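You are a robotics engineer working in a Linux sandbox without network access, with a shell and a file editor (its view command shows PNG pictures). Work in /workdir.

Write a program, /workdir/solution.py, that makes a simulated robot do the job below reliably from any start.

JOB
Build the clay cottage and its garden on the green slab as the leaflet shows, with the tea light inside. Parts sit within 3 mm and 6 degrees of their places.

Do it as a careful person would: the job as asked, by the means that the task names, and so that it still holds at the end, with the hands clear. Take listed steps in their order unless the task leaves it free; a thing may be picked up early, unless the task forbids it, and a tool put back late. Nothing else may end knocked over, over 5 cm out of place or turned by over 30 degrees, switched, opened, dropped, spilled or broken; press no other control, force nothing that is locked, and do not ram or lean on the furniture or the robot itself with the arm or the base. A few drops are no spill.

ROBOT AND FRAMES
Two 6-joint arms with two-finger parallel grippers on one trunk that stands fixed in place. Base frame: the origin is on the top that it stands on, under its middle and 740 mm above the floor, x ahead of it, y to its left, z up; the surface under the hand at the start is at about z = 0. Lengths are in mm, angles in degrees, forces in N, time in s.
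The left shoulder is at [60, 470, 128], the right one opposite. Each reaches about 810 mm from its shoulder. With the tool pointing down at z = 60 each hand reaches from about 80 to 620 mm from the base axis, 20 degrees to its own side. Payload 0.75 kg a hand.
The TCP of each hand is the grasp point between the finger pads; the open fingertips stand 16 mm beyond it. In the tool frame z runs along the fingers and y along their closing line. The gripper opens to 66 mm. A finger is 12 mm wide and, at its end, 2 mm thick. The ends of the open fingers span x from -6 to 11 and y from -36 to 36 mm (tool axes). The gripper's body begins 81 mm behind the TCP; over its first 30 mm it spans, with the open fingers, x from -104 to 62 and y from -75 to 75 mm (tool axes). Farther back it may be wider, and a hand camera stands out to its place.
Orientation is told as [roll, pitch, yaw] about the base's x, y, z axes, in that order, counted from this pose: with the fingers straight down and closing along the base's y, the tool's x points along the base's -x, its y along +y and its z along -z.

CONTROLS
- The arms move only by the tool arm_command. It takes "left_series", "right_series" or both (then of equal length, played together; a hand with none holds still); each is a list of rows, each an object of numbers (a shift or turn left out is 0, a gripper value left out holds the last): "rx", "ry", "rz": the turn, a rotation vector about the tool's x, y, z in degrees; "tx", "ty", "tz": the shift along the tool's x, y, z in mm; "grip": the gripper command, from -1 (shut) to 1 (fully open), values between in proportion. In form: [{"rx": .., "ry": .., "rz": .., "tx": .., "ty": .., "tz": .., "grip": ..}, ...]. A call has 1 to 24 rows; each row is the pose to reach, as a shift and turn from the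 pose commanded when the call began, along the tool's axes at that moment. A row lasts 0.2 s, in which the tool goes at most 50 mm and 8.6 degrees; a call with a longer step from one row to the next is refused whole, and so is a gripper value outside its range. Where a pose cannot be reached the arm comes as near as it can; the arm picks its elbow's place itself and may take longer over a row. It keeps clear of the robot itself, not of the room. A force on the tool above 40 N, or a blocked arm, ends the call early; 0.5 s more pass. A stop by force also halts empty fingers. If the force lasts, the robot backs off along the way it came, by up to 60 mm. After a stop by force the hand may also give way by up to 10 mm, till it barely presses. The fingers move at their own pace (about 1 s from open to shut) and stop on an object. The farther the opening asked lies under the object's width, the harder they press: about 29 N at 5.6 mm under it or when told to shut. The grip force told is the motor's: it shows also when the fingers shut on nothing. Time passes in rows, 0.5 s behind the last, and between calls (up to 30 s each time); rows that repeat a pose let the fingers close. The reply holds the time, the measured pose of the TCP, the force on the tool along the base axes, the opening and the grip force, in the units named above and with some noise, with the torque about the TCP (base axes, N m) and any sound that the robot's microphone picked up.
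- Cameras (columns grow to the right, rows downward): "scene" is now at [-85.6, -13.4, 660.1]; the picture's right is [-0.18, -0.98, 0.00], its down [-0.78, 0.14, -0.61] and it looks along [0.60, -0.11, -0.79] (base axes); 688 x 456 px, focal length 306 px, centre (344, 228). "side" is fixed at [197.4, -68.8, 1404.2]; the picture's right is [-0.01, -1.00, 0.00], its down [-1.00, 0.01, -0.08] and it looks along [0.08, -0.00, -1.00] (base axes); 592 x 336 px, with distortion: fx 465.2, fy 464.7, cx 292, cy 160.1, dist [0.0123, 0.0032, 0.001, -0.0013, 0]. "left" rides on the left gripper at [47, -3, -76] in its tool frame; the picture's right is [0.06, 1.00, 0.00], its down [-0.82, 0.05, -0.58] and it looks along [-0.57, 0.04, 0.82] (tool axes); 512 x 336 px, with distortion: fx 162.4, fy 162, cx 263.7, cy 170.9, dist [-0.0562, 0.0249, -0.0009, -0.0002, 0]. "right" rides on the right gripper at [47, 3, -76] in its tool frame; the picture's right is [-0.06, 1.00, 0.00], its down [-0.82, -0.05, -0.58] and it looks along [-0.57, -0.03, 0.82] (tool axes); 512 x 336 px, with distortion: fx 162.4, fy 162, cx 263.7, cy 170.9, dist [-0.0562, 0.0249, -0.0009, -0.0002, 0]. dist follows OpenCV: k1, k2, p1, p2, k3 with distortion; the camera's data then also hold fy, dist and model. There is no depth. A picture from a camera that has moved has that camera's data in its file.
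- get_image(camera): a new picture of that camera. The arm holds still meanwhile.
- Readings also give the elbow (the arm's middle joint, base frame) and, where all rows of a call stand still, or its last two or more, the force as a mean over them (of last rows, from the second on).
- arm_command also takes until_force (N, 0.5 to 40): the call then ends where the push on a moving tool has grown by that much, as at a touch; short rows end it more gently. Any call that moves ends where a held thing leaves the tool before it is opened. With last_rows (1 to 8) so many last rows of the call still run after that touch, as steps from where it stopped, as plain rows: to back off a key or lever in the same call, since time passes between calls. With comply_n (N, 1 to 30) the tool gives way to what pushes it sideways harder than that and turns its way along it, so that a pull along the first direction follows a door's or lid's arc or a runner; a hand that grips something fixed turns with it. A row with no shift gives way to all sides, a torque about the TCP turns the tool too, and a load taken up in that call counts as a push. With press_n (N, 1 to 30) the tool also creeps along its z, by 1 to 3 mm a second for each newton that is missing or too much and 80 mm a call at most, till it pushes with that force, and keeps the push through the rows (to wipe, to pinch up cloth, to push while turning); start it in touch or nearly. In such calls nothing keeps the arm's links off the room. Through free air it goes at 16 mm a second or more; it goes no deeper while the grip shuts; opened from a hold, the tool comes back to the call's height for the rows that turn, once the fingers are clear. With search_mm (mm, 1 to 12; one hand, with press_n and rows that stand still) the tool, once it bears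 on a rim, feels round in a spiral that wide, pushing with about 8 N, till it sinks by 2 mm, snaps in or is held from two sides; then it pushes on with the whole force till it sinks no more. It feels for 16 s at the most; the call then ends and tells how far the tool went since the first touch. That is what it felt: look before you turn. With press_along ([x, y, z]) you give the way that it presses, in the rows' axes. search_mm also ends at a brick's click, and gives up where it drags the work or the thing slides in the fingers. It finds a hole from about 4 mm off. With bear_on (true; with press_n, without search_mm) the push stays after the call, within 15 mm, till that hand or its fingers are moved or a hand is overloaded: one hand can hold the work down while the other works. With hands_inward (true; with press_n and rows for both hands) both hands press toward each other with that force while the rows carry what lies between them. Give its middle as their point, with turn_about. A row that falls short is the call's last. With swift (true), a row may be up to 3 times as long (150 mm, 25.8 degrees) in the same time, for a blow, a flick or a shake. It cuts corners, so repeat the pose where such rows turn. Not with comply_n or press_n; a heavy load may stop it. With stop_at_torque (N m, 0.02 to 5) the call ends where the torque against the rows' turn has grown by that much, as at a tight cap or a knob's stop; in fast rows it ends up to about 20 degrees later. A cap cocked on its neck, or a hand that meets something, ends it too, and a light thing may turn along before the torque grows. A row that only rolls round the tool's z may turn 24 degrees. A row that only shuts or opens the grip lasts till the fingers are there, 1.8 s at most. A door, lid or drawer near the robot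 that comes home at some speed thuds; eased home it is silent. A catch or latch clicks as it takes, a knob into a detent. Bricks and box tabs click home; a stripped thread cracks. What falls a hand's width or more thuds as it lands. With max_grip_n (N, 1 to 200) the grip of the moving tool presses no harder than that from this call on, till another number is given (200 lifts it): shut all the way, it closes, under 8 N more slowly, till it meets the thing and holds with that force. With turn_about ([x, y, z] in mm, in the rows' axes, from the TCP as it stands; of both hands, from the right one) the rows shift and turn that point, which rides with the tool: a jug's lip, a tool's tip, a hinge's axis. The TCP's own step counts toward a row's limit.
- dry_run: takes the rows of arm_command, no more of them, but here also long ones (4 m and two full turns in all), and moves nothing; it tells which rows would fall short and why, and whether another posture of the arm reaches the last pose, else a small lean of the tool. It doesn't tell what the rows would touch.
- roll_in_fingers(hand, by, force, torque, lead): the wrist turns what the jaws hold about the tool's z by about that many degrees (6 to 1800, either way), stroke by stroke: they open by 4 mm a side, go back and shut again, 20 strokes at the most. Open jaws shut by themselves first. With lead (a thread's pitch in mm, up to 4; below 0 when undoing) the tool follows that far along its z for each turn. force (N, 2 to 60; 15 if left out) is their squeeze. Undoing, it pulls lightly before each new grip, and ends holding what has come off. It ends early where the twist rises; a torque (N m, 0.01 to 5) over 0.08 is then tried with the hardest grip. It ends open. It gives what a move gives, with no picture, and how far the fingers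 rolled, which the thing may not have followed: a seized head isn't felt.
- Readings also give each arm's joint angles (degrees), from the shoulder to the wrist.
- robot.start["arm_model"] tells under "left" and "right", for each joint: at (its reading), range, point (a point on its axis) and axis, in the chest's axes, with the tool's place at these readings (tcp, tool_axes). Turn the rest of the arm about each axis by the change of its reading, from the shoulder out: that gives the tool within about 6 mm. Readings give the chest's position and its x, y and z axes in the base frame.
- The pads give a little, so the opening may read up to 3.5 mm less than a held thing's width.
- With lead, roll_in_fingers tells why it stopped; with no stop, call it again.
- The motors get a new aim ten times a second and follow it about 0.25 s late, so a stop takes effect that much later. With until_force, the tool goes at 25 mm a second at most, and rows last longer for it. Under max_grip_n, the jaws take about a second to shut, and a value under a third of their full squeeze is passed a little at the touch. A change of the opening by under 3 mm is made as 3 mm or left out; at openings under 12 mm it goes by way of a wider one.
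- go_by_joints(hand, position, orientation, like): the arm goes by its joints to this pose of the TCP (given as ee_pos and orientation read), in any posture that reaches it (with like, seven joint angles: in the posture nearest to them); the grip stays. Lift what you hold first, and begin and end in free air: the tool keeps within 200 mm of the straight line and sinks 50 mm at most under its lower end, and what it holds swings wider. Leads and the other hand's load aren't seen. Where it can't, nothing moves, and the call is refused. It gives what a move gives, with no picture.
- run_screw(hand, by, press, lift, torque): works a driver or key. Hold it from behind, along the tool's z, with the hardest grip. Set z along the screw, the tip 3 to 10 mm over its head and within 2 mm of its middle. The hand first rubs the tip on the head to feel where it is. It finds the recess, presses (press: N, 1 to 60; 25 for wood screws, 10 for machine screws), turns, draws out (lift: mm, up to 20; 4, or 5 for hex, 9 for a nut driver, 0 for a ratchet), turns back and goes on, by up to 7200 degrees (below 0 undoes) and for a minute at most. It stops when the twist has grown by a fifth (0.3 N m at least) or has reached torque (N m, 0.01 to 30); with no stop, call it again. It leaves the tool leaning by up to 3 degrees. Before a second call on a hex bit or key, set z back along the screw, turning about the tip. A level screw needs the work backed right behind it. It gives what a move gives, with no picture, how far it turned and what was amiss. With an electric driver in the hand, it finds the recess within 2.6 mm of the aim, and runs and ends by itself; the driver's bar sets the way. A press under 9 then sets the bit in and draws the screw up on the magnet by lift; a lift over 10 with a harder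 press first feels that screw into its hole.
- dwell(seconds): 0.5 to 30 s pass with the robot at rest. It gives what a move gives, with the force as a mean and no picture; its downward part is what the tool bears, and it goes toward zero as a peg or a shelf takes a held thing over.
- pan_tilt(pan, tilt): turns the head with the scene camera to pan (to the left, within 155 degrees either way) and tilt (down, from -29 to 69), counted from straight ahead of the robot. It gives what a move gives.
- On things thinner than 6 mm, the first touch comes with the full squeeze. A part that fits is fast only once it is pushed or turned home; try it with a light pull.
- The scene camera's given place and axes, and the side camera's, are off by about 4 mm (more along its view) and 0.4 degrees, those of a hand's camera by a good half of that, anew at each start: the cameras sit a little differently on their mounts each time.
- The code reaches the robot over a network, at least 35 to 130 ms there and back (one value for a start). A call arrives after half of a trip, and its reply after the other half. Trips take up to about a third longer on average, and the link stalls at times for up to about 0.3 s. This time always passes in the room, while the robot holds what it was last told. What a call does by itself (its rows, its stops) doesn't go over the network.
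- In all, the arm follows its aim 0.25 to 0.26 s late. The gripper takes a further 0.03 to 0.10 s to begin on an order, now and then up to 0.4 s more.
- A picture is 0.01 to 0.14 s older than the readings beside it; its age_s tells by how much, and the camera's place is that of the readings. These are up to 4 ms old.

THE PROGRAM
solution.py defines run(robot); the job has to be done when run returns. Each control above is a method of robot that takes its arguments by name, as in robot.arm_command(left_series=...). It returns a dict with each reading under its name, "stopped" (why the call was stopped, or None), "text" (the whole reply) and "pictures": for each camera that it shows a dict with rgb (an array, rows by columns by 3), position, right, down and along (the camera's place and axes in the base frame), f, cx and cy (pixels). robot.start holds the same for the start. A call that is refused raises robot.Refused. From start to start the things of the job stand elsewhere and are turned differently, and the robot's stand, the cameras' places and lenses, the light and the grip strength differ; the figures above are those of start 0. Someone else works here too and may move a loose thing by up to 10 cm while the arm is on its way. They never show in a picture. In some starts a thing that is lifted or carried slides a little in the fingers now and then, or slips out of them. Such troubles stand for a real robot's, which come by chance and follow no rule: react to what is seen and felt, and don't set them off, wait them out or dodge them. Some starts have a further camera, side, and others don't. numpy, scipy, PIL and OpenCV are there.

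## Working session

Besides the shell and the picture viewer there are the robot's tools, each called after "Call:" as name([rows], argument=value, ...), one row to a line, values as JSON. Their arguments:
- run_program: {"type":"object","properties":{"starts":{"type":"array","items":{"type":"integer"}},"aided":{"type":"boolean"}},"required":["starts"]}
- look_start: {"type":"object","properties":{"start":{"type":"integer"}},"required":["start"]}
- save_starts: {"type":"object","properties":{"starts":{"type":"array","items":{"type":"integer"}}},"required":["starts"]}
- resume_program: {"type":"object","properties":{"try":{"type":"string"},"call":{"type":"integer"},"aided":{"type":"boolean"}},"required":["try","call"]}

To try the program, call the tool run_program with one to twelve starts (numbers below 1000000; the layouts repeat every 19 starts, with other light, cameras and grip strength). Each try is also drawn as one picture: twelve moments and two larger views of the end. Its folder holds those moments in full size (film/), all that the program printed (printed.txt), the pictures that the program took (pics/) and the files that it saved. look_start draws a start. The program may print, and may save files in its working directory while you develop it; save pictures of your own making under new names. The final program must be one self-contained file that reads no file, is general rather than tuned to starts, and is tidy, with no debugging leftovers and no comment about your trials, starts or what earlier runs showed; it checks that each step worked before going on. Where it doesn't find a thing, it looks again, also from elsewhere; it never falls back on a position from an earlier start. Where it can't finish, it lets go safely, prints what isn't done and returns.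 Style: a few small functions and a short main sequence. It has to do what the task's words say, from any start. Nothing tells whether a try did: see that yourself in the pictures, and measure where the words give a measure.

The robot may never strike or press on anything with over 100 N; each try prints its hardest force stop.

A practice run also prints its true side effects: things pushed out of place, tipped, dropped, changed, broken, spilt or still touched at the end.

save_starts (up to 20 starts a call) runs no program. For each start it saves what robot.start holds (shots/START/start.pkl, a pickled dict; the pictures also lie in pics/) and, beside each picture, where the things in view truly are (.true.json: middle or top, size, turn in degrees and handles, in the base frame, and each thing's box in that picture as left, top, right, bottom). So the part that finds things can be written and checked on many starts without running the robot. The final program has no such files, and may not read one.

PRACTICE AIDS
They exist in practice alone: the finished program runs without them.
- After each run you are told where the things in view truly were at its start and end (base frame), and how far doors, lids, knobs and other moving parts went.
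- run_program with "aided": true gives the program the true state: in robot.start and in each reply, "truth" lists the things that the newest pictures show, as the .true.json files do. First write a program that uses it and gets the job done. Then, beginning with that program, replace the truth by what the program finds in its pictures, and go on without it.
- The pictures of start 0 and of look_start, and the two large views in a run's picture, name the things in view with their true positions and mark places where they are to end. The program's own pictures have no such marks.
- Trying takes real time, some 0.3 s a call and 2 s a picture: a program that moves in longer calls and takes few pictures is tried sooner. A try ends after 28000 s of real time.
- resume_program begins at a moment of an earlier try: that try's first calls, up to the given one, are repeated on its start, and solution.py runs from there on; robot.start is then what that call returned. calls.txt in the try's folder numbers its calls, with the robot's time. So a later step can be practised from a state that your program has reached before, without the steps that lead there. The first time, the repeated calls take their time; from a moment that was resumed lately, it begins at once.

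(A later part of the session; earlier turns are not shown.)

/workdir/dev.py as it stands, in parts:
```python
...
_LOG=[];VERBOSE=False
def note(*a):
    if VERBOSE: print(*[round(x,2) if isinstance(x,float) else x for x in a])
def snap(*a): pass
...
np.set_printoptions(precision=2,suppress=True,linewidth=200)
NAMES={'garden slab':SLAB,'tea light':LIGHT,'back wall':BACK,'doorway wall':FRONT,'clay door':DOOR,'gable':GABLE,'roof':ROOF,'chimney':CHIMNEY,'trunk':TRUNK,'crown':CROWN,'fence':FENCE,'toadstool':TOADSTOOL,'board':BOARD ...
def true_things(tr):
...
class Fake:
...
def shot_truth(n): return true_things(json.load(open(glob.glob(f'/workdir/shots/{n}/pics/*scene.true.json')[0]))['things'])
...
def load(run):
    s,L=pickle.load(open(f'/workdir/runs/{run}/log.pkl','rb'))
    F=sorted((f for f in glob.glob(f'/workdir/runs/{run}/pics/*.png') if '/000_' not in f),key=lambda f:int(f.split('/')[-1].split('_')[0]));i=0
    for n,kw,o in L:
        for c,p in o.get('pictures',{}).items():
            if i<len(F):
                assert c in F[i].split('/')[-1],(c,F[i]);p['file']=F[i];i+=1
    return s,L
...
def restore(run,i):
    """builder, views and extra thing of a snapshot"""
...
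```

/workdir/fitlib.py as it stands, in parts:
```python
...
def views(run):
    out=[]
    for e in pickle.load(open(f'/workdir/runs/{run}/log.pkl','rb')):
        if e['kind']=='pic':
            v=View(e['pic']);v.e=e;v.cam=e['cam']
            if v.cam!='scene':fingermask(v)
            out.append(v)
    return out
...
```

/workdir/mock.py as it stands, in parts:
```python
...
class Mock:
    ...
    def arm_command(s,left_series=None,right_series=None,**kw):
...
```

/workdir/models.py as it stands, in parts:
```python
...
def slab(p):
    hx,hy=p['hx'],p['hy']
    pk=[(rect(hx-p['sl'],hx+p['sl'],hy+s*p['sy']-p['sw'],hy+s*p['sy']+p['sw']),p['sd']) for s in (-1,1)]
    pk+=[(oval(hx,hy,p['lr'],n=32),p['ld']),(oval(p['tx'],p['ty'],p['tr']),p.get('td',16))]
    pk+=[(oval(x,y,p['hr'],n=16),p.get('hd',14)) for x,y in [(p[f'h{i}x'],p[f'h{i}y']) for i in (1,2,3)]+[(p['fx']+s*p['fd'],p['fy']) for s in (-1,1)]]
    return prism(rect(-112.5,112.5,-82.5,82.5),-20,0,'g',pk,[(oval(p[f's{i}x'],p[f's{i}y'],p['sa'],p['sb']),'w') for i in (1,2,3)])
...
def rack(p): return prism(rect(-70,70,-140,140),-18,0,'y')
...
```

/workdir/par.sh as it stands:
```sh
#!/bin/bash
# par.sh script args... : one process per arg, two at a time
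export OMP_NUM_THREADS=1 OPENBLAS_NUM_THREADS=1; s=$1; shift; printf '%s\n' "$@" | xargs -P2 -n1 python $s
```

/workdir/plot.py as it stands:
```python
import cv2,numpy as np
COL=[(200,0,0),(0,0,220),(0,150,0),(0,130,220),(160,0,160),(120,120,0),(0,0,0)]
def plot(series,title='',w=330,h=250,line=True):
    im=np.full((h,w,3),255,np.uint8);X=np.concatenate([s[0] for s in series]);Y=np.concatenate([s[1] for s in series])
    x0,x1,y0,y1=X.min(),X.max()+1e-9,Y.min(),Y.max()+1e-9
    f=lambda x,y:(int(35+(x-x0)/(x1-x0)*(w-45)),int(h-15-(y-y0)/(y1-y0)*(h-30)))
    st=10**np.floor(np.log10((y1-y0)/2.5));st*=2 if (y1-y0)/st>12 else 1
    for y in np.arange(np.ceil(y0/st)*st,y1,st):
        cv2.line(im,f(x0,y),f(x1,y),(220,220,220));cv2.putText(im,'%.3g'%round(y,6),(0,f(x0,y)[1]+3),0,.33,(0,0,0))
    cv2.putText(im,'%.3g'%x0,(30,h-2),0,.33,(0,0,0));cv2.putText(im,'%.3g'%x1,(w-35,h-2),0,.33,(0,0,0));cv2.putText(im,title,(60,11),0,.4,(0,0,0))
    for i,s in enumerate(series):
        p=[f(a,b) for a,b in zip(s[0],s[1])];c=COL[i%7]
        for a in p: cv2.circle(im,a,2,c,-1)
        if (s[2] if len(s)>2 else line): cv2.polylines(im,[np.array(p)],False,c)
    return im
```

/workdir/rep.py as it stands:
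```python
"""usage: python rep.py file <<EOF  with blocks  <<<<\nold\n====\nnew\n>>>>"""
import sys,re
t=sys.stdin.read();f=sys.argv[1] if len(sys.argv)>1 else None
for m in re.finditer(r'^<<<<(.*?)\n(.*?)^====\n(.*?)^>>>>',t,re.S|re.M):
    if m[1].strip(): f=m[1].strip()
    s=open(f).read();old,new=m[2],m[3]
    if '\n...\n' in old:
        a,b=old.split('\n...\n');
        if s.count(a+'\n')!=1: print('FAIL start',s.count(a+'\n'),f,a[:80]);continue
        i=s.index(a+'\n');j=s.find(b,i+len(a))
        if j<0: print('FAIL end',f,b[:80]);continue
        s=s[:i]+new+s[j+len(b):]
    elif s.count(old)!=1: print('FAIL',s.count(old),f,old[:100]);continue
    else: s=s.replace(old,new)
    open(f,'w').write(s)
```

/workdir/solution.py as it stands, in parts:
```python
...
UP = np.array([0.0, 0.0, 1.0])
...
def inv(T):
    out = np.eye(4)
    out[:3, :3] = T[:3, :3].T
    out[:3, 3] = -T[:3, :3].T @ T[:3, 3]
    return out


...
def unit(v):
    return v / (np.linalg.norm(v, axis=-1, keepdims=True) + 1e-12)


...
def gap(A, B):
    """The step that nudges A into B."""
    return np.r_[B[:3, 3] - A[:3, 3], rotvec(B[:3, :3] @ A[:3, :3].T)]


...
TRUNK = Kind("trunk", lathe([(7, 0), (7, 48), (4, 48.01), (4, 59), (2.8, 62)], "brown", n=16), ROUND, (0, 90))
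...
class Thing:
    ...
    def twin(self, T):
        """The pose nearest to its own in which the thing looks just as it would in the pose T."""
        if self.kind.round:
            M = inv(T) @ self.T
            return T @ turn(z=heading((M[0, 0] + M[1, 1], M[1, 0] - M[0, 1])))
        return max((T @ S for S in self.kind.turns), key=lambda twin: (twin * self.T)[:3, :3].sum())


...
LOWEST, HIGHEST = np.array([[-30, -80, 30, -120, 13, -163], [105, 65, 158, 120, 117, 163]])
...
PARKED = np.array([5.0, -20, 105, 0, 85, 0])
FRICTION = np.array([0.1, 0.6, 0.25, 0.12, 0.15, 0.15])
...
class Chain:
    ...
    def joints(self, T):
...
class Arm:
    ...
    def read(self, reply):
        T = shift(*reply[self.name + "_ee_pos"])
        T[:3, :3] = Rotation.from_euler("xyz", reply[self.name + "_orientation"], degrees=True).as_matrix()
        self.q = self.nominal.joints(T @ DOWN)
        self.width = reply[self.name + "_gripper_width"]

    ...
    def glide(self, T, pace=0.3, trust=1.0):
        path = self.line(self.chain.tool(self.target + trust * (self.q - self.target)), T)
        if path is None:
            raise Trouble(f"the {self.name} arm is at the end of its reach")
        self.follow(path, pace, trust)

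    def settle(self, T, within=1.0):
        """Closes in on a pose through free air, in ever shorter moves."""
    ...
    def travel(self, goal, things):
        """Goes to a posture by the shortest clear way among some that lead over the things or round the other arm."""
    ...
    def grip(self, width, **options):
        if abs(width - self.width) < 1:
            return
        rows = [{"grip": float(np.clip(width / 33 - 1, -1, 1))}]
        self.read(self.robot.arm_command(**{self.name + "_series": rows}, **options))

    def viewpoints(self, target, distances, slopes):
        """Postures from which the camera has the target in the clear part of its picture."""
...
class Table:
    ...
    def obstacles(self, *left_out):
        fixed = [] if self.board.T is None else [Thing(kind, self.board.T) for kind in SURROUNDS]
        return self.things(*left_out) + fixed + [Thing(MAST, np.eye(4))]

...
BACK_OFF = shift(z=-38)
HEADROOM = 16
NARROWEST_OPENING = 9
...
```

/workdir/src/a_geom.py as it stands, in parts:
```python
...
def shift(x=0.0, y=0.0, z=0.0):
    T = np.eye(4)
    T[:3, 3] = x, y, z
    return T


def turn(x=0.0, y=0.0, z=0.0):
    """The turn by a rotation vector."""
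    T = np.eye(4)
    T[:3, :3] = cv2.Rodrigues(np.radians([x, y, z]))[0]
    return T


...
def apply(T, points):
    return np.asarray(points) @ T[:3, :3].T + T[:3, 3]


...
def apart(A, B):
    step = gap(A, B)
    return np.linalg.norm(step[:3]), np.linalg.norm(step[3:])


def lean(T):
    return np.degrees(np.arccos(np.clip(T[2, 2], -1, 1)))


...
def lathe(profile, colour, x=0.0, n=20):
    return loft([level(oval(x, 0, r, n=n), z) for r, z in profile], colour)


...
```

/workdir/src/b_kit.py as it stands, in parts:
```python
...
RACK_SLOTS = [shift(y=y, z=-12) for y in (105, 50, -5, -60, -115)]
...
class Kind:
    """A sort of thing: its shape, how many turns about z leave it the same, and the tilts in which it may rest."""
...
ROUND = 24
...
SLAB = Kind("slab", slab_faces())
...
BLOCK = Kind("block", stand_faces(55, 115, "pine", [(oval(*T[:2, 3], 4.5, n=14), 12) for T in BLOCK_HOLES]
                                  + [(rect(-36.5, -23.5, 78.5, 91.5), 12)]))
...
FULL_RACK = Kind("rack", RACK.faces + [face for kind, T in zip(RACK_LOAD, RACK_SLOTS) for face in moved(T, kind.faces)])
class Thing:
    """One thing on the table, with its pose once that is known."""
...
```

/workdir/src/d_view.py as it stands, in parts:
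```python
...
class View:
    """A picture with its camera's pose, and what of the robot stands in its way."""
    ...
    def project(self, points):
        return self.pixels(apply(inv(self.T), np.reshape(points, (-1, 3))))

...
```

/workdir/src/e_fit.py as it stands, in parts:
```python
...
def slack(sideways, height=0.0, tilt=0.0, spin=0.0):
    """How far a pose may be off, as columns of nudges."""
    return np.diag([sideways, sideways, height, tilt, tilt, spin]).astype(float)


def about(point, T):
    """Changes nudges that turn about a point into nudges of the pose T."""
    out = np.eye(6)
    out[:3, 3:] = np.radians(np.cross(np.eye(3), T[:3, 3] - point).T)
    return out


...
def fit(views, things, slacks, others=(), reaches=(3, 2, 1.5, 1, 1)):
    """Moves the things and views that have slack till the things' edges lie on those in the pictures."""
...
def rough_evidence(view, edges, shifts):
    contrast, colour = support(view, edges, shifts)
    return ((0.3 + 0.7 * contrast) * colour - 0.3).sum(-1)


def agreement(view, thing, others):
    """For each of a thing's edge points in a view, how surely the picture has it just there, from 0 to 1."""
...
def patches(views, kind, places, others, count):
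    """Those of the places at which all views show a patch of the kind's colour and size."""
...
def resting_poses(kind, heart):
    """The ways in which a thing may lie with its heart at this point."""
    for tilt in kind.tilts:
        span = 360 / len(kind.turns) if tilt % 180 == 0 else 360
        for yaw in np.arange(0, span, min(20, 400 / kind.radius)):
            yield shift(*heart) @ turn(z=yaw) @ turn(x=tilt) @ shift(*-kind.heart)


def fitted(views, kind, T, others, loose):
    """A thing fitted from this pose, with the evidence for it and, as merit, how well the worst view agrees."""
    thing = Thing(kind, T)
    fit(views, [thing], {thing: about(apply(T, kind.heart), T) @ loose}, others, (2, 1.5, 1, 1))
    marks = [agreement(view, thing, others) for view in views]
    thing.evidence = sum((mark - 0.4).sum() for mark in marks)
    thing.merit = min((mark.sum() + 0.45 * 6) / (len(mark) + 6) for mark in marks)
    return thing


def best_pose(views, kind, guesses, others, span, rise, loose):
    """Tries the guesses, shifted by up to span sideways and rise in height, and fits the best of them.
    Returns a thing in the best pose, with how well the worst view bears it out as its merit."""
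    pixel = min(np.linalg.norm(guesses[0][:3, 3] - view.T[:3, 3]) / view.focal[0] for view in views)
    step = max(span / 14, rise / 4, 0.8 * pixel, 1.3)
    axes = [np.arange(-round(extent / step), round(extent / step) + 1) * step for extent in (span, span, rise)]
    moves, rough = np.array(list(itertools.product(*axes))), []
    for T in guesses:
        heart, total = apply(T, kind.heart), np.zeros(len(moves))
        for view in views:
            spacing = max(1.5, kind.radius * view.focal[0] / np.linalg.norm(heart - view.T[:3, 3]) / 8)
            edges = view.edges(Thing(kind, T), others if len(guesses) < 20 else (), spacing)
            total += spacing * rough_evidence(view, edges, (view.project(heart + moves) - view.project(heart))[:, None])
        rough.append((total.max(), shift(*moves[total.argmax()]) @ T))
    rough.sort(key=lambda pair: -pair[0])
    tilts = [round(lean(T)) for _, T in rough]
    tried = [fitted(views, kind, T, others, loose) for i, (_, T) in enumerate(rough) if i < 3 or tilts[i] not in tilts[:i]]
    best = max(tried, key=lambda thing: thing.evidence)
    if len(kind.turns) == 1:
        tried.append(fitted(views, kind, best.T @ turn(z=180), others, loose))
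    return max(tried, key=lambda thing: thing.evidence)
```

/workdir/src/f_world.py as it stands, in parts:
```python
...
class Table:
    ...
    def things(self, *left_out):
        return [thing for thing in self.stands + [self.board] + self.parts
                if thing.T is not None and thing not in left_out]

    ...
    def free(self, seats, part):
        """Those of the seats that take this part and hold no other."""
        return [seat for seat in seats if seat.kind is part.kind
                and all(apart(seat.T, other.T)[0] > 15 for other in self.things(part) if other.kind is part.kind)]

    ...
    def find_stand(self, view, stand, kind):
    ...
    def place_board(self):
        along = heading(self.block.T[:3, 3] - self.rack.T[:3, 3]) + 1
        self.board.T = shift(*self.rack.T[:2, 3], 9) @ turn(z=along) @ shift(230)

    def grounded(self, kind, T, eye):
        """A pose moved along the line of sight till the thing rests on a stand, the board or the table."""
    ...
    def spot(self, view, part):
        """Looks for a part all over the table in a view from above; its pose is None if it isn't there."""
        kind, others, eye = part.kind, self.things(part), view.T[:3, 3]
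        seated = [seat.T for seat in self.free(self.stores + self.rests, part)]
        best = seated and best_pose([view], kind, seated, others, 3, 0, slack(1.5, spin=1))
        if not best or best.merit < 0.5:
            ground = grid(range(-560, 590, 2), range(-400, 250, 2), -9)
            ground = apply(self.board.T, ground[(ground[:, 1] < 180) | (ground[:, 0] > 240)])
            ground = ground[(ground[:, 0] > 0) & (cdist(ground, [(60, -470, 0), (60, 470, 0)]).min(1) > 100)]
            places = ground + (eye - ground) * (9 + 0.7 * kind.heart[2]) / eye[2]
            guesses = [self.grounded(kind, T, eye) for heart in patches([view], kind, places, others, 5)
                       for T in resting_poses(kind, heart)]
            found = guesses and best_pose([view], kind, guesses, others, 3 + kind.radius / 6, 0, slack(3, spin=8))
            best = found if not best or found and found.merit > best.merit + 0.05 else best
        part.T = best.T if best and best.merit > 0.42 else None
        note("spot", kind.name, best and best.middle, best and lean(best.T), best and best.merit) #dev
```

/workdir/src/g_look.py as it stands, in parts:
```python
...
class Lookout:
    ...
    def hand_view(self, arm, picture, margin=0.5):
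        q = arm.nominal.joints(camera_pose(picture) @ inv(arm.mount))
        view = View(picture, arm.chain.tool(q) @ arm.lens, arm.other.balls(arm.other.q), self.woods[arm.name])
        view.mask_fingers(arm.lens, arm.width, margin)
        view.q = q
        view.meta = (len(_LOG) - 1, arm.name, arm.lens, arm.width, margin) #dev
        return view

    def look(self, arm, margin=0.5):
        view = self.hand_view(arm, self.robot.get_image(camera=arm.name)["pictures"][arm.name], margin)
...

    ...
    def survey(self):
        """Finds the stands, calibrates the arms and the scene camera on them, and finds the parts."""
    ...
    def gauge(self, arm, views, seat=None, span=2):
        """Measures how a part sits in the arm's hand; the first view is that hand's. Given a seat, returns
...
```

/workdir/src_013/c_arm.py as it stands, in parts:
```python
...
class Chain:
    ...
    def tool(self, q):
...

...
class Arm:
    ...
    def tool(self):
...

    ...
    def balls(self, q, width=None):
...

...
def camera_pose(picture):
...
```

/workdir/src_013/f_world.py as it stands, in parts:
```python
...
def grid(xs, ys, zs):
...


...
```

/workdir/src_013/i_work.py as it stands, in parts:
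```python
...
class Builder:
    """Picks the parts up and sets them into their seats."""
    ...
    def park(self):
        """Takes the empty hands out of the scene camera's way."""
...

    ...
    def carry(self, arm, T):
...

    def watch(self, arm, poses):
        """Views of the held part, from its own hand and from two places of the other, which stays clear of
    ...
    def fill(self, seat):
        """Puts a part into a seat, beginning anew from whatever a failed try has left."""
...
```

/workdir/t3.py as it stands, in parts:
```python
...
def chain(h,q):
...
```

View /workdir/v/m.png

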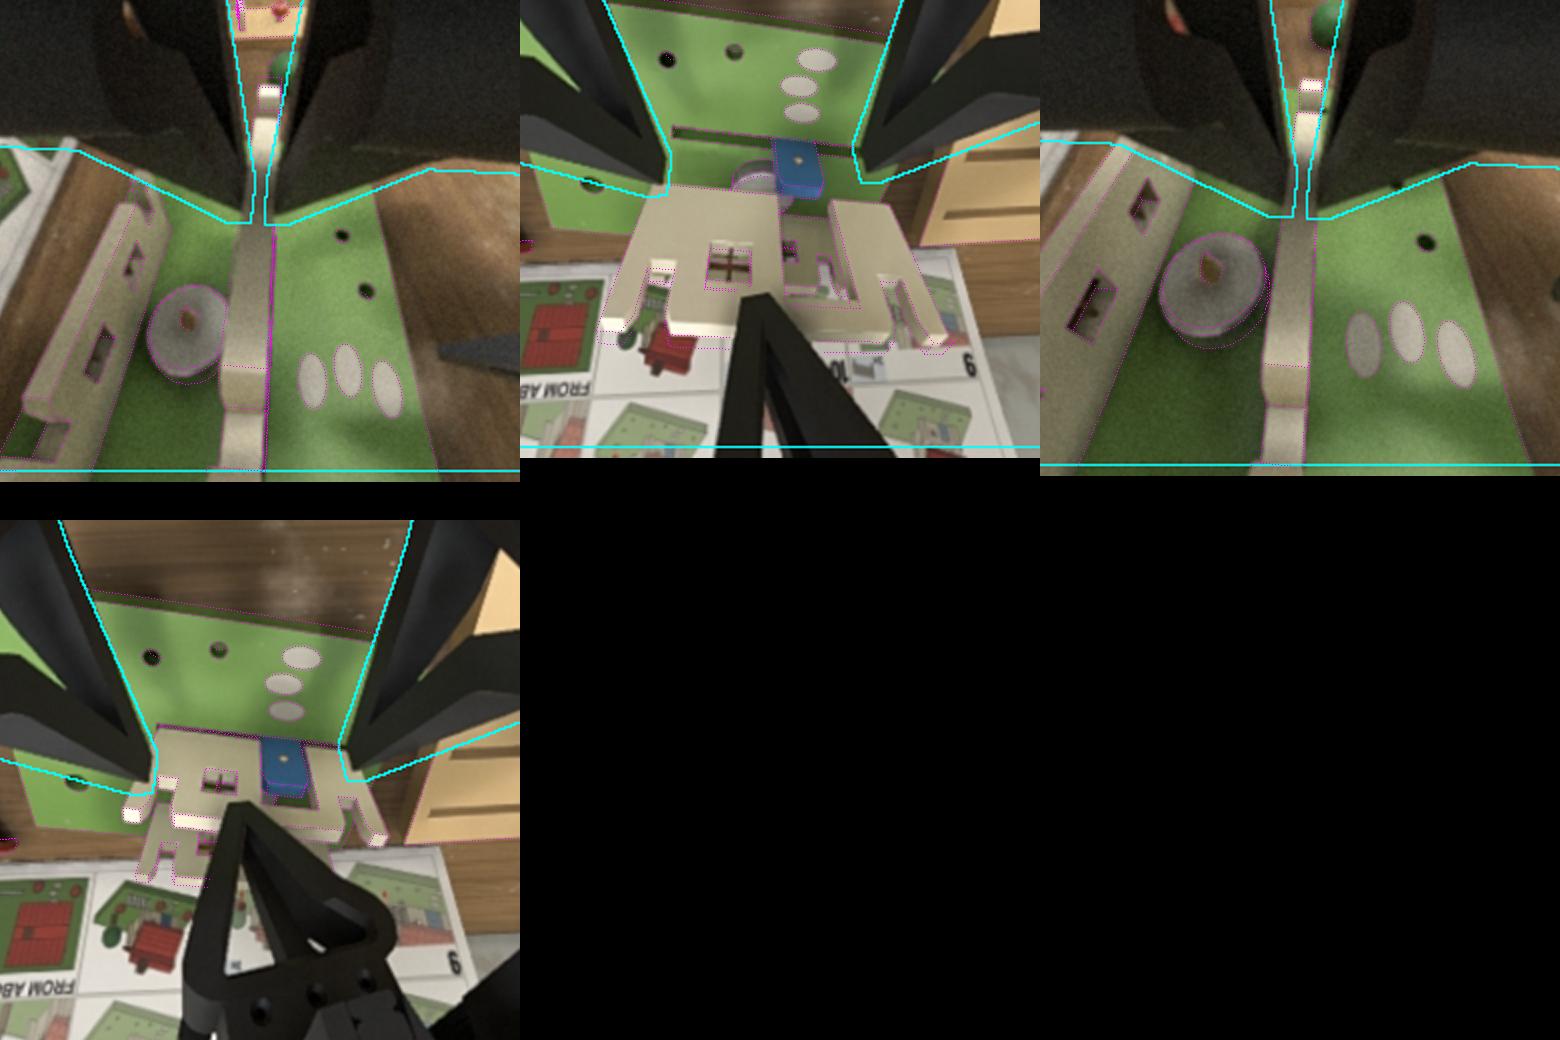

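```bash
cd /workdir && python rep.py <<'E'
<<<< src/b_kit.py
TOADSTOOL = Kind("toadstool", lathe([(10.4, 22.2), (11.8, 26.9), (10.4, 32.7), (7.1, 36.2), (3, 37.3)], "red")
                 + lathe([(2.5, 0), (3.9, 2.2), (3.9, 23)], "white", n=12), ROUND, (0, 71, 100, 135, 180))
====
TOADSTOOL = Kind("toadstool", lathe([(10.3, 22.2), (11.9, 26.9), (10, 33.5), (4.3, 37.5)], "red")
                 + lathe([(2.3, 0), (3.9, 2.4), (3.9, 23)], "white", n=12), ROUND, (0, 71, 100, 135, 180))
>>>>
<<<< src/e_fit.py
def fitted(views, kind, T, others, loose):
...
    return max(tried, key=lambda thing: thing.evidence)
====
def fitted(views, kind, T, others, loose, reaches=(2, 1.5, 1, 1)):
    """A thing fitted from this pose, with the evidence for it and, as merit, how well the worst view agrees."""
    thing = Thing(kind, T)
    fit(views, [thing], {thing: about(apply(T, kind.heart), T) @ loose}, others, reaches)
    marks = [agreement(view, thing, others) for view in views]
    thing.evidence = sum((mark - 0.4).sum() for mark in marks)
    thing.merit = min((mark.sum() + 0.45 * 6) / (len(mark) + 6) for mark in marks)
    return thing


def surest(things):
    return max(filter(None, things), key=lambda thing: thing.evidence, default=None)


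def best_pose(views, kind, guesses, others, span, rise, loose):
    """Tries the guesses, shifted by up to span sideways and rise in height, and fits the best of them."""
    pixel = min(np.linalg.norm(guesses[0][:3, 3] - view.T[:3, 3]) / view.focal[0] for view in views)
    step = max(span / 14, rise / 4, 0.8 * pixel, 1.3)
    axes = [np.arange(-round(extent / step), round(extent / step) + 1) * step for extent in (span, span, rise)]
    moves, rough = np.array(list(itertools.product(*axes))), []
    for T in guesses:
        heart, total = apply(T, kind.heart), np.zeros(len(moves))
        for view in views:
            spacing = max(1.5, kind.radius * view.focal[0] / np.linalg.norm(heart - view.T[:3, 3]) / 8)
            edges = view.edges(Thing(kind, T), others if len(guesses) < 20 else (), spacing)
            total += spacing * rough_evidence(view, edges, (view.project(heart + moves) - view.project(heart))[:, None])
        rough.append((total.max(), shift(*moves[total.argmax()]) @ T))
    rough.sort(key=lambda pair: -pair[0])
    tilts = [round(lean(T) / 20) for _, T in rough]
    tried = [fitted(views, kind, T, others, loose) for i, (_, T) in enumerate(rough) if i < 3 or tilts[i] not in tilts[:i]]
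    return surest(tried + [fitted(views, kind, T, others, loose, (5, 3, 2, 1.5, 1, 1)) for T in (guesses[0], surest(tried).T)])


def either_way(views, thing, others, loose):
    """The thing or, if that fits the views better, the thing turned round."""
    return surest([thing, len(thing.kind.turns) == 1 and fitted(views, thing.kind, thing.T @ turn(z=180), others, loose)])
>>>>
<<<< src/f_world.py
        guesses = [T for heart in patches([view], kind, places, others, 3) for T in resting_poses(kind, heart)]
...
        if not best or best.merit < 0.3:
====
        guesses = [T for heart in patches([view], kind, places, others, 3) for T in resting_poses(kind, heart)]
        best, loose = None, slack(5, spin=3)
        if guesses:
            best = best_pose([view], kind, guesses, others, 45, 0, loose)
            around = [shift(*move) @ best.T for move in grid((0, -56, 56), (0, -56, 56), 0)]
            best = either_way([view], best_pose([view], kind, around, others, 28, 0, loose), others, loose)
        if not best or best.merit < 0.4:
>>>>
E
cat > t22.py <<'E'
"""re-run gauges"""
from dev import *
import dev
run=sys.argv[1];S=pickle.load(open(f'runs/{run}/snap.pkl','rb'));out={};hold=None;t0=time.time();n=0
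for i,x in enumerate(S):
    if x['tag']!='gauge': hold=None;continue
    if run[-1]=='5' and i>22: break
    B,V,t=restore(run,i);arm=next(a for a in B.arms if a.name==V[0].cam);W=B.table
    for v in V: a=B.arms[v.cam=='right'];v.T=a.chain.tool(v.q)@a.lens
    seats=[s for st in W.steps for s in st if s.kind is t.kind];seat=min(seats,key=lambda s:apart(s.T,t.T)[0])
    if np.linalg.norm((seat.T-t.T)[:2,3])>20: seat=None
    if hold is not None: arm.hold=hold
    h0=arm.hold;rec=[];dev.note=lambda *a:rec.append(a)
    try: B.lookout.gauge(arm,V[:2],seat,6 if len(V)==3 else 2)
    except Trouble: pass
    hold=arm.hold;n+=1;r=[a for a in rec if a[0]=='gauge slip'][-1]
    f=''
    if len(V)==3:
        o=W.things(arm.held);f='<%d>'%(100*max(best_pose(V[:2],t.kind,[shift(*d)@arm.held.T],o,6,6,slack(2,2,3,3)).merit for d in((22,0,0),(0,-22,8),(-15,15,-8))))
    out.setdefault(t.kind.name,[]).append('%s%d/%.1f'%(f,100*r[3],apart(h0,hold)[0]))
for k,v in out.items(): print(run[-1],k,' '.join(v))
print((time.time()-t0)/n)
E
./par.sh t22.py 013_start6 013_start7 013_start1 013_start5
```

```text
7 tea light <29>69/3.0 69/1.6 74/0.4 76/0.3 72/0.2 76/0.2 67/0.2
7 door <31>79/1.0 78/1.1 65/1.0 68/0.3 73/0.9 71/1.6
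7 back wall <31>54/0.8 54/0.8 56/0.1 55/0.1 58/0.1 58/0.1
7 doorway wall <30>52/3.6 61/1.2 65/0.2 74/0.4 76/0.7 73/0.4
7 gable <35>68/0.7 66/0.7 68/0.3 65/0.2 66/0.2 70/0.9 <42>74/0.8 73/0.9 75/0.5 76/0.5 74/0.1 72/0.3
7 roof <41>50/1.0 50/0.7 53/0.4 52/0.3 52/0.2
7 chimney <34>60/0.8 55/1.2 60/0.4 64/0.5 60/0.5 62/0.1 62/0.1
7 trunk <21>38/0.7 39/1.1 38/1.5 38/1.1
7 crown <23>67/0.8 66/0.6 63/0.9 61/1.4 61/0.2 59/0.3 58/0.1 59/0.6 64/0.9 62/0.4 61/0.1 66/0.3 <53>51/1.7 59/0.6 56/0.6 56/0.7 60/0.5 51/0.4
7 fence <35>63/1.2 68/1.7 68/0.2 71/0.3 68/0.1
7 toadstool <28>65/0.4 54/1.0 56/2.7 53/0.8 <19>57/1.1 60/0.2 64/0.1 60/1.1 60/1.0 <25>54/2.3 48/0.2 59/0.1 50/0.2 60/0.2 61/0.5
0.5376291222624726
6 door <28>74/0.7 78/1.1 79/0.1 79/0.2 77/0.5 78/0.8 79/1.0 76/0.5 75/0.6 76/0.7 77/0.4
6 tea light <27>64/0.8 75/0.4 72/0.2 73/0.2 73/0.6 74/0.5 73/0.1
6 back wall <30>68/3.6 77/3.7 77/0.5 74/0.1 72/0.1
6 doorway wall <28>65/1.2 68/0.6 68/0.5 70/0.2 79/0.1 82/0.9 82/0.4
6 gable <30>64/3.4 66/2.6 69/1.0 66/0.2 72/0.7 72/0.2 72/0.2 76/0.1 74/0.4 <42>70/1.4 71/1.4 70/0.1 75/0.3 75/0.1 76/0.3
6 roof <37>56/1.6 58/1.2 52/0.2 61/0.4 59/0.1
6 chimney <29>57/2.0 59/1.7 60/0.2 54/0.4 53/0.2 55/0.0
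6 trunk <21>55/2.4 49/0.2 53/0.8 54/0.8 54/0.1 52/0.2 54/0.3 56/0.7 54/1.2
6 crown <26>65/2.3 62/1.1 56/0.5 53/0.4 53/1.8 55/0.5
6 fence <42>72/1.5 <48>62/1.5 59/0.3 58/0.2 58/0.2 60/0.6
6 toadstool <24>75/3.2 77/1.2 73/0.2 76/0.2 80/1.1 <19>76/0.2 76/0.5 77/0.2 77/0.2 78/0.2 75/0.1 78/0.1 77/0.0 76/0.2 78/0.0 76/0.1 79/0.1 <21>70/0.8 77/1.0 75/0.1 77/0.1 79/0.3 78/0.1 79/0.2 76/0.1 74/0.2 76/0.3 77/0.2 77/0.3 78/0.5
0.5448637498873417
5 tea light <27>67/2.0 61/0.2 67/0.0 68/0.3 72/0.4 68/0.4
5 door <26>75/1.0 78/0.7 78/0.3 79/0.5 80/1.2 75/0.8
0.5035271843274435
1 tea light <24>67/2.6 68/1.9 73/0.3 74/0.2
1 door <25>65/1.9 62/0.6 68/0.3 70/0.1 62/0.4 56/0.2 74/0.4 74/0.7 73/0.6
1 back wall <32>69/0.8 74/0.6 75/0.1 73/0.7
1 doorway wall <33>62/0.8 71/0.7 71/0.2 74/0.0 79/0.8 80/0.6
1 gable <30>67/1.4 64/0.5 65/0.2 68/0.2 67/0.4 71/0.2 67/0.2 <30>77/1.9 75/0.5 72/0.1 71/0.3 72/0.3 73/0.2 71/0.1
1 roof <29>48/3.0
0.5931570655421207
```

```bash
cd /workdir && python rep.py <<'E'
<<<< src/f_world.py
    def spot(self, view, part):
...
        note("spot", kind.name, best and best.middle, best and lean(best.T), best and best.merit) #dev
====
    def spot(self, view, part):
        """Looks for a part all over the table in a view from above; its pose is None if it isn't there."""
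        kind, others, eye = part.kind, self.things(part), view.T[:3, 3]
        ground = grid(range(-560, 590, 2), range(-400, 250, 2), -9)
        ground = apply(self.board.T, ground[(ground[:, 1] < 180) | (ground[:, 0] > 240)])
        ground = ground[(ground[:, 0] > 0) & (cdist(ground, [(60, -470, 0), (60, 470, 0)]).min(1) > 100)]
        places = ground + (eye - ground) * (9 + 0.7 * kind.heart[2]) / eye[2]
        finds = [best_pose([view], kind, [self.grounded(kind, T, eye) for T in resting_poses(kind, heart)],
                           others, 3 + kind.radius / 6, 0, slack(3, spin=8))
                 for heart in patches([view], kind, places, others, 5)]
        for seat in self.free(self.stores + self.rests, part):
            finds.append(best_pose([view], kind, [seat.T], others, 3, 0, slack(1.5, spin=1)))
            finds[-1].evidence *= 1.3
        finds = [find for find in finds if find.merit > 0.42]
        best = surest(find for find in finds if cdist([find.middle], self.false_leads).min() > 20) or surest(finds)
        part.T = best and best.T
        note("spot", kind.name, best and best.middle, best and lean(best.T), best and best.merit, np.array([f.evidence for f in finds])) #dev
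>>>>
<<<<
        self.built = {}
====
        self.built, self.false_leads = {}, [np.zeros(3)]
>>>>
E
cat > t23.py <<'E'
"""stands and parts in start pictures"""
from dev import *
import dev
n=int(sys.argv[1]);r=Fake(n);B=Builder(r);W=B.table;p=r.start['pictures']['scene'];tr=shot_truth(n);t0=time.time()
v=View(p,camera_pose(p),np.vstack([a.balls(a.q) for a in B.arms]),B.lookout.woods['scene']);rec=[];dev.note=lambda *a:rec.append(a);o=[]
try:
  for stand,kind in zip(W.stands,(SLAB,FULL_RACK,BLOCK)):
    W.find_stand(v,stand,kind);t=next(t for t in tr if t.kind is stand.kind);d,a=apart(t.T,stand.T);o.append('%d%s'%(rec[-1][3]*100,'' if d<14 and a<3 else '!%d,%d'%(d,a)));stand.T=t.T
  W.place_board()
  for part,slot in zip(W.parts,RACK_SLOTS): part.T=W.rack.T@slot
  fit([v],W.stands,{v:slack(5,5,.5,.5)},W.things(),(5,3,2,1.5,1));t1=time.time()
  for part in W.parts:
    W.spot(v,part)
    if part.T is None: o.append(part.kind.name[:4]+'-none');continue
    d=min(np.linalg.norm((t.middle-part.middle)[:2]) for t in tr if t.kind is part.kind)
    if d>8 or rec[-1][4]<.5: o.append('%s:%d/%d'%(part.kind.name[:4],d,rec[-1][4]*100))
except Trouble as e: o.append(str(e))
print(n,*o,'t',round(t1-t0),round(time.time()-t1))
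E
./par.sh t23.py $(seq 0 18)
```

```text
1 86 70 81 t 13 18
0 88 70 79 t 13 19
3 83 69 82 t 13 18
2 87 67 81 back:0/48 t 13 19
5 88 71 83 t 12 20
4 86 71 72 t 12 22
6 87 69 79 toad:13/62 toad:14/60 t 13 20
7 86 68 80 t 13 21
8 85 68 79 chim:354/44 t 12 23
9 80 66 81 t 12 22
10 88 69 83 t 12 20
11 88 68 84 t 13 19
12 88 71 79 t 12 21
13 86 65 83 t 12 21
14 83 65 67 t 11 20
15 90 73 84 t 14 28
16 87 68 84 t 13 22
17 88 71 86 t 13 23
18 80 62 70 t 12 19
```

```bash
cd /workdir && python rep.py <<'E'
<<<< src/g_look.py
    def observe(self, arm, part, earlier, keep_off=None):
...
        for q in arm.viewpoints(part.middle, (135, 165, 210, 270, 350), (20, 40, 58, 72)):
====
    def observe(self, arm, part, earlier, keep_off=None, drop=0):
        """Takes a picture of a part from where it shows best, as it is and when lowered by the drop, and
        from another side than the earlier views."""
        things, others = self.table.obstacles(), self.table.things(part)
        dots = apply(part.T, part.solid.dots[::len(part.solid.dots) // 60 + 1])
        dots = np.vstack([dots, dots[dots[:, 2] <= np.median(dots[:, 2])] - drop * UP])
        rays = [unit(part.middle - view.T[:3, 3]) for view in earlier] + [UP] * (drop > 0)
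        trial, choices = self.hand_view(arm, self.robot.start["pictures"][arm.name]), []
        for q in arm.viewpoints(dots.mean(0), part.kind.radius + np.array([110, 140, 185, 245, 325]), (20, 40, 58, 72)):
>>>>
<<<<
                sine = min((np.linalg.norm(np.cross(unit(sight), ray)) for ray in rays), default=1)
====
                sine = np.prod([np.linalg.norm(np.cross(unit(sight), ray)) for ray in rays])
>>>>
<<<<
            best = found if found and found.evidence > best.evidence else best
====
            best = surest([best, found])
        best = either_way(views, best, others, slack(3, 3, 3, 4))
>>>>
<<<< src/i_work.py
        """Views of the held part, from its own hand and from two places of the other, which stays clear of
...
        return views
====
        """Views of the held part, from its own hand and from the other, which stays clear of the arm as it
        brings the part into these poses."""
        tools = [T @ inv(arm.hold) @ back for T in poses for back in (np.eye(4), BACK_OFF)]
        keep_off = np.vstack([arm.balls(arm.chain.joints(T), arm.width + NARROWEST_OPENING) for T in tools])
        arm.other.grip(66)
        own = self.lookout.look(arm)
        return [own, self.lookout.observe(arm.other, arm.held, [own], keep_off, HEADROOM)]
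>>>>
<<<<
        arm.other.travel(views[1].q, self.table.obstacles())
====
>>>>
E
cat > x6.py <<'E'

def _press(arm, n, search, rows=2):
    kw = dict(press_n=n, press_along=(arm.tool[:3, :3].T @ -UP).tolist())
    if search: kw['search_mm'] = search
    t0 = _LOG[-1][2]['t']
    r = arm.robot.arm_command(**{arm.name + '_series': [{'tz': 0}] * rows}, **kw); arm.read(r)
    arm.aim, arm.target = arm.q + arm.sense * FRICTION, arm.q
    return r['t'] - t0, np.array(r[arm.name + '_contact_force'])

_set_in = Builder.set_in
def set_in(self, leg):
    arm, seat, part, eyes = leg.arm, leg.seat, leg.arm.held, self.lookout
    goal = Thing(part.kind, leg.end).twin(seat.T)
    above = shift(z=seat.gates[0] + HEADROOM) @ goal
    self.carry(arm, above)
    goal = eyes.gauge(arm, self.watch(arm, [above, goal]), seat, 6)
    pose = lambda height, x=0, y=0: shift(x, y, height) @ goal @ inv(arm.hold)
    off = lambda: (arm.tool @ arm.hold - goal)[:3, 3]
    gate = seat.gates[0]; rng = np.random.default_rng(len(_LOG))
    for k in range(0 if part.kind is TRUNK else 6):
        a = rng.uniform(0, 7); r = (0, 1.2, 2)[k // 2]
        arm.settle(pose(gate + 3.5, r * np.cos(a), r * np.sin(a)), 1.2)
        goal = eyes.gauge(arm, [eyes.look(arm), eyes.look(arm.other)], seat); o0 = off(); s0 = self.table.slab.T
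        t, f = _press(arm, (3, 6)[k % 2], 3)
        goal = eyes.gauge(arm, [eyes.look(arm), eyes.look(arm.other)], seat)
        note('XP', part.kind.name, gate, o0, '->', off(), 't', t, f, 'slab', apart(s0, self.table.slab.T)[0])
        arm.glide(shift(z=gate + 9 - off()[2]) @ arm.tool, 0.15, 0)
    _set_in(self, leg)
Builder.set_in = set_in

def run(robot):
    builder = Builder(robot); globals()["_B"] = builder
    builder.park()
    n = int(abs(robot.start['right_ee_pos'][0]) * 10)
    rng = np.random.default_rng(n); out = []
    for arm in builder.arms:
        while len(out) < (50 if arm.name == 'left' else 100):
            q0 = rng.uniform(LOWEST, HIGHEST); q0[1] = rng.uniform(-60, 25); q0[2] = 100; q0[4] = rng.uniform(60, 117); q0[3] *= .7
            qs = [q0 + (0, 0, e, 0, 0, 0) for e in np.linspace(0, 70, 18)]
            qs = [q for q in qs if arm.balls(q)[:, 2].min() > 5]
            if len(qs) < 10: continue
            qs = list(np.linspace(PARKED, qs[0], 7)[1:-1]) + qs
            st = inv(arm.nominal.tool(arm.aim))
            rows = [dict(zip(("tx", "ty", "tz", "rx", "ry", "rz"), map(float, gap(np.eye(4), st @ arm.nominal.tool(q))))) for q in qs]
            try: out.append((arm.name, qs, robot.r.dry_run(**{arm.name + '_series': rows})['text']))
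            except robot.Refused as e: out.append((arm.name, qs, 'refused ' + str(e)))
    pickle.dump(out, open('dry.pkl', 'wb'))
    builder.lookout.survey(); S = builder.table.steps
    for seat in ([S[8][2], S[0][1]], [S[1][1], S[7][0]], [S[5][0], S[6][0]], [S[0][0], S[8][0]])[n % 4]:
        builder.fill(seat)
E
python - <<'E'
from dev import *
print([(n,int(abs(Fake(n).start['right_ee_pos'][0])*10)%4) for n in range(19)])
E
cat src/*.py x6.py harness.py > solution.py
```

```text
[(0, 3), (1, 1), (2, 3), (3, 3), (4, 2), (5, 0), (6, 3), (7, 1), (8, 2), (9, 0), (10, 2), (11, 3), (12, 2), (13, 2), (14, 3), (15, 1), (16, 1), (17, 1), (18, 1)]
```

Call:
run_program(starts=[5,1,13,0], aided=true)

```text
start 5: the program ran to its end; ended at 248 s after 208 calls; force stops 0; side effects: hut toadstool1 is still touched; picture: runs/014_start5/film.png
truly, at the start (base frame, mm): green clay garden slab middle [311.0, -50.0, 19.0], turned -90.0 degrees; battery tea light middle [70.0, -131.0, 17.0], turned 130.0 degrees; cottage back wall middle [426.0, 180.0, 46.0], turned -90.0 degrees; cottage doorway wall middle [371.0, 180.0, 46.0], turned -90.0 degrees; blue clay door middle [206.0, 180.0, 42.0], turned -90.0 degrees; cottage gable wall middle [316.0, 180.0, 57.0], turned -90.0 degrees; cottage gable wall middle [261.0, 180.0, 57.0], turned -90.0 degrees; red clay roof middle [406.0, -260.0, 41.0], turned -90.0 degrees; square clay chimney middle [471.0, -388.0, 25.0], turned 56.0 degrees; clay tree trunk middle [396.0, -435.0, 44.0], turned -90.0 degrees; clay tree crown middle [291.0, -250.0, 30.0], turned -90.0 degrees; white clay fence middle [331.0, -405.0, 36.0], turned -90.0 degrees; red clay toadstool middle [148.0, -244.0, 18.0], turned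 -2.0 degrees; red clay toadstool middle [215.0, -212.0, 27.0], turned 65.0 degrees; red clay toadstool middle [147.0, -342.0, 18.0], turned -105.0 degrees; cottage ware board middle [321.0, -50.0, 5.0], turned -90.0 degrees
truly, at the end (base frame, mm): green clay garden slab middle [311.0, -50.0, 19.0], turned -90.0 degrees; battery tea light middle [70.0, -131.0, 17.0], turned 130.0 degrees; cottage back wall middle [426.0, 180.0, 46.0], turned -90.0 degrees; cottage doorway wall middle [371.0, 180.0, 46.0], turned -90.0 degrees; blue clay door middle [206.0, 180.0, 42.0], turned -90.0 degrees; cottage gable wall middle [316.0, 180.0, 57.0], turned -90.0 degrees; cottage gable wall middle [261.0, 180.0, 57.0], turned -90.0 degrees; red clay roof middle [406.0, -260.0, 41.0], turned -90.0 degrees; square clay chimney middle [471.0, -388.0, 25.0], turned 56.0 degrees; clay tree trunk middle [396.0, -435.0, 44.0], turned -90.0 degrees; clay tree crown middle [291.0, -250.0, 30.0], turned -90.0 degrees; white clay fence middle [331.0, -405.0, 36.0], turned -90.0 degrees; red clay toadstool middle [148.0, -244.0, 18.0], turned -2.0 degrees; red clay toadstool middle [255.0, 38.0, 52.0], turned -15.0 degrees; red clay toadstool middle [147.0, -342.0, 18.0], turned -105.0 degrees; slab rack middle [321.0, 180.0, 18.0], turned -90.0 degrees
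ion.py", line 1531, in fill
    self.bring(part, seat)
    ~~~~~~~~~~^^^^^^^^^^^^
  File "solution.py", line 1505, in bring
    self.set_in(leg)
    ~~~~~~~~~~~^^^^^
  File "solution.py", line 1574, in set_in
    t, f = _press(arm, (3, 6)[k % 2], 3)
           ~~~~~~^^^^^^^^^^^^^^^^^^^^^^^
  File "solution.py", line 1555, in _press
    t0 = _LOG[-1][2]['t']
         ~~~~~~~~~~~^^^^^
KeyError: 't'

start 1: the program ran to its end; ended at 237 s after 208 calls; force stops 0; side effects: hut back is still touched; hut back does not stay where it was left; picture: runs/014_start1/film.png
truly, at the start (base frame, mm): green clay garden slab middle [361.0, 0.0, 19.0], turned -90.0 degrees; battery tea light middle [111.0, -113.0, 17.0], turned 173.0 degrees; cottage back wall middle [476.0, 230.0, 46.0], turned -90.0 degrees; cottage doorway wall middle [421.0, 230.0, 46.0], turned -90.0 degrees; blue clay door middle [256.0, 230.0, 42.0], turned -90.0 degrees; cottage gable wall middle [366.0, 230.0, 57.0], turned -90.0 degrees; cottage gable wall middle [311.0, 230.0, 57.0], turned -90.0 degrees; red clay roof middle [456.0, -210.0, 41.0], turned -90.0 degrees; square clay chimney middle [498.0, -341.0, 25.0], turned 131.0 degrees; clay tree trunk middle [446.0, -385.0, 44.0], turned -90.0 degrees; clay tree crown middle [341.0, -200.0, 30.0], turned -90.0 degrees; white clay fence middle [381.0, -355.0, 36.0], turned -90.0 degrees; red clay toadstool middle [231.0, -189.0, 27.0], turned 133.0 degrees; red clay toadstool middle [183.0, -382.0, 18.0], turned 33.0 degrees; red clay toadstool middle [194.0, -287.0, 18.0], turned 105.0 degrees; cottage ware board middle [371.0, 0.0, 5.0], turned -90.0 degrees
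truly, at the end (base frame, mm): green clay garden slab middle [361.0, 0.0, 19.0], turned -90.0 degrees; battery tea light middle [111.0, -113.0, 17.0], turned 173.0 degrees; cottage back wall middle [412.0, 29.0, 64.0], turned -90.0 degrees; cottage doorway wall middle [421.0, 230.0, 46.0], turned -90.0 degrees; blue clay door middle [256.0, 230.0, 42.0], turned -90.0 degrees; cottage gable wall middle [366.0, 230.0, 57.0], turned -90.0 degrees; cottage gable wall middle [311.0, 230.0, 57.0], turned -90.0 degrees; red clay roof middle [456.0, -210.0, 41.0], turned -90.0 degrees; square clay chimney middle [498.0, -341.0, 25.0], turned 131.0 degrees; clay tree trunk middle [446.0, -385.0, 44.0], turned -90.0 degrees; clay tree crown middle [341.0, -200.0, 30.0], turned -90.0 degrees; white clay fence middle [381.0, -355.0, 36.0], turned -90.0 degrees; red clay toadstool middle [231.0, -189.0, 27.0], turned 133.0 degrees; red clay toadstool middle [183.0, -382.0, 18.0], turned 33.0 degrees; red clay toadstool middle [194.0, -287.0, 18.0], turned 105.0 degrees; cottage ware board middle [371.0, 0.0, 5.0], turned -90.0 degrees
ion.py", line 1531, in fill
    self.bring(part, seat)
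    ~~~~~~~~~~^^^^^^^^^^^^
  File "solution.py", line 1505, in bring
    self.set_in(leg)
    ~~~~~~~~~~~^^^^^
  File "solution.py", line 1574, in set_in
    t, f = _press(arm, (3, 6)[k % 2], 3)
           ~~~~~~^^^^^^^^^^^^^^^^^^^^^^^
  File "solution.py", line 1555, in _press
    t0 = _LOG[-1][2]['t']
         ~~~~~~~~~~~^^^^^
KeyError: 't'

start 13: the program ran to its end; ended at 376 s after 305 calls; force stops 0; side effects: hut crown is still touched; picture: runs/014_start13/film.png
truly, at the start (base frame, mm): green clay garden slab middle [368.0, 18.0, 19.0], turned -75.0 degrees; battery tea light middle [220.0, -26.0, 26.0], turned 33.0 degrees; cottage back wall middle [476.0, 230.0, 46.0], turned -90.0 degrees; cottage doorway wall middle [421.0, 230.0, 46.0], turned -90.0 degrees; blue clay door middle [256.0, 230.0, 42.0], turned -90.0 degrees; cottage gable wall middle [366.0, 230.0, 57.0], turned -90.0 degrees; cottage gable wall middle [311.0, 230.0, 57.0], turned -90.0 degrees; red clay roof middle [456.0, -210.0, 41.0], turned -90.0 degrees; square clay chimney middle [522.0, -337.0, 25.0], turned 60.0 degrees; clay tree trunk middle [446.0, -385.0, 44.0], turned -90.0 degrees; clay tree crown middle [341.0, -200.0, 30.0], turned -90.0 degrees; white clay fence middle [381.0, -355.0, 36.0], turned -90.0 degrees; red clay toadstool middle [175.0, -220.0, 18.0], turned 58.0 degrees; red clay toadstool middle [261.0, -225.0, 27.0], turned -105.0 degrees; red clay toadstool middle [193.0, -137.0, 18.0], turned -161.0 degrees; slab rack middle [371.0, 230.0, 18.0], turned -90.0 degrees
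truly, at the end (base frame, mm): green clay garden slab middle [368.0, 18.0, 19.0], turned -75.0 degrees; battery tea light middle [220.0, -26.0, 26.0], turned 33.0 degrees; cottage back wall middle [476.0, 230.0, 46.0], turned -90.0 degrees; cottage doorway wall middle [421.0, 230.0, 46.0], turned -90.0 degrees; blue clay door middle [256.0, 230.0, 42.0], turned -90.0 degrees; cottage gable wall middle [366.0, 230.0, 57.0], turned -90.0 degrees; cottage gable wall middle [311.0, 230.0, 57.0], turned -90.0 degrees; red clay roof middle [456.0, -210.0, 41.0], turned -90.0 degrees; square clay chimney middle [522.0, -337.0, 25.0], turned 60.0 degrees; clay tree trunk middle [422.0, -48.0, 46.0], turned 27.0 degrees; clay tree crown middle [422.0, -49.0, 100.0], turned -11.0 degrees; white clay fence middle [380.0, -356.0, 36.0], turned -90.0 degrees; red clay toadstool middle [175.0, -220.0, 18.0], turned 58.0 degrees; red clay toadstool middle [261.0, -225.0, 27.0], turned -104.0 degrees; red clay toadstool middle [193.0, -137.0, 18.0], turned -161.0 degrees; cottage ware board middle [371.0, 0.0, 5.0], turned -90.0 degrees
ion.py", line 1531, in fill
    self.bring(part, seat)
    ~~~~~~~~~~^^^^^^^^^^^^
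  File "solution.py", line 1505, in bring
    self.set_in(leg)
    ~~~~~~~~~~~^^^^^
  File "solution.py", line 1574, in set_in
    t, f = _press(arm, (3, 6)[k % 2], 3)
           ~~~~~~^^^^^^^^^^^^^^^^^^^^^^^
  File "solution.py", line 1555, in _press
    t0 = _LOG[-1][2]['t']
         ~~~~~~~~~~~^^^^^
KeyError: 't'

start 0: the program ran to its end; ended at 242 s after 206 calls; force stops 0; side effects: hut door is still touched; picture: runs/014_start0/film.png
truly, at the start (base frame, mm): green clay garden slab middle [401.0, -7.0, 19.0], turned -96.0 degrees; battery tea light middle [268.0, 23.0, 26.0], turned -106.0 degrees; cottage back wall middle [476.0, 230.0, 46.0], turned -90.0 degrees; cottage doorway wall middle [421.0, 230.0, 46.0], turned -90.0 degrees; blue clay door middle [256.0, 230.0, 42.0], turned -90.0 degrees; cottage gable wall middle [366.0, 230.0, 57.0], turned -90.0 degrees; cottage gable wall middle [311.0, 230.0, 57.0], turned -90.0 degrees; red clay roof middle [456.0, -210.0, 41.0], turned -90.0 degrees; square clay chimney middle [534.0, -340.0, 25.0], turned 136.0 degrees; clay tree trunk middle [446.0, -385.0, 44.0], turned -90.0 degrees; clay tree crown middle [341.0, -200.0, 30.0], turned -90.0 degrees; white clay fence middle [381.0, -355.0, 36.0], turned -90.0 degrees; red clay toadstool middle [220.0, -264.0, 27.0], turned 65.0 degrees; red clay toadstool middle [176.0, -380.0, 18.0], turned 153.0 degrees; red clay toadstool middle [171.0, -231.0, 18.0], turned -147.0 degrees; cottage ware board middle [371.0, 0.0, 5.0], turned -90.0 degrees
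truly, at the end (base frame, mm): green clay garden slab middle [401.0, -7.0, 19.0], turned -96.0 degrees; battery tea light middle [268.0, 23.0, 26.0], turned -106.0 degrees; cottage back wall middle [476.0, 230.0, 46.0], turned -90.0 degrees; cottage doorway wall middle [421.0, 230.0, 46.0], turned -90.0 degrees; blue clay door middle [391.0, 37.0, 58.0], turned -96.0 degrees; cottage gable wall middle [366.0, 230.0, 57.0], turned -90.0 degrees; cottage gable wall middle [311.0, 230.0, 57.0], turned -90.0 degrees; red clay roof middle [456.0, -210.0, 41.0], turned -90.0 degrees; square clay chimney middle [534.0, -340.0, 25.0], turned 136.0 degrees; clay tree trunk middle [446.0, -385.0, 44.0], turned -90.0 degrees; clay tree crown middle [341.0, -200.0, 30.0], turned -90.0 degrees; white clay fence middle [381.0, -355.0, 36.0], turned -90.0 degrees; red clay toadstool middle [220.0, -264.0, 27.0], turned 65.0 degrees; red clay toadstool middle [176.0, -380.0, 18.0], turned 153.0 degrees; red clay toadstool middle [171.0, -231.0, 18.0], turned -147.0 degrees; cottage ware board middle [371.0, 0.0, 5.0], turned -90.0 degrees
ion.py", line 1531, in fill
    self.bring(part, seat)
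    ~~~~~~~~~~^^^^^^^^^^^^
  File "solution.py", line 1505, in bring
    self.set_in(leg)
    ~~~~~~~~~~~^^^^^
  File "solution.py", line 1574, in set_in
    t, f = _press(arm, (3, 6)[k % 2], 3)
           ~~~~~~^^^^^^^^^^^^^^^^^^^^^^^
  File "solution.py", line 1555, in _press
    t0 = _LOG[-1][2]['t']
         ~~~~~~~~~~~^^^^^
KeyError: 't'
```

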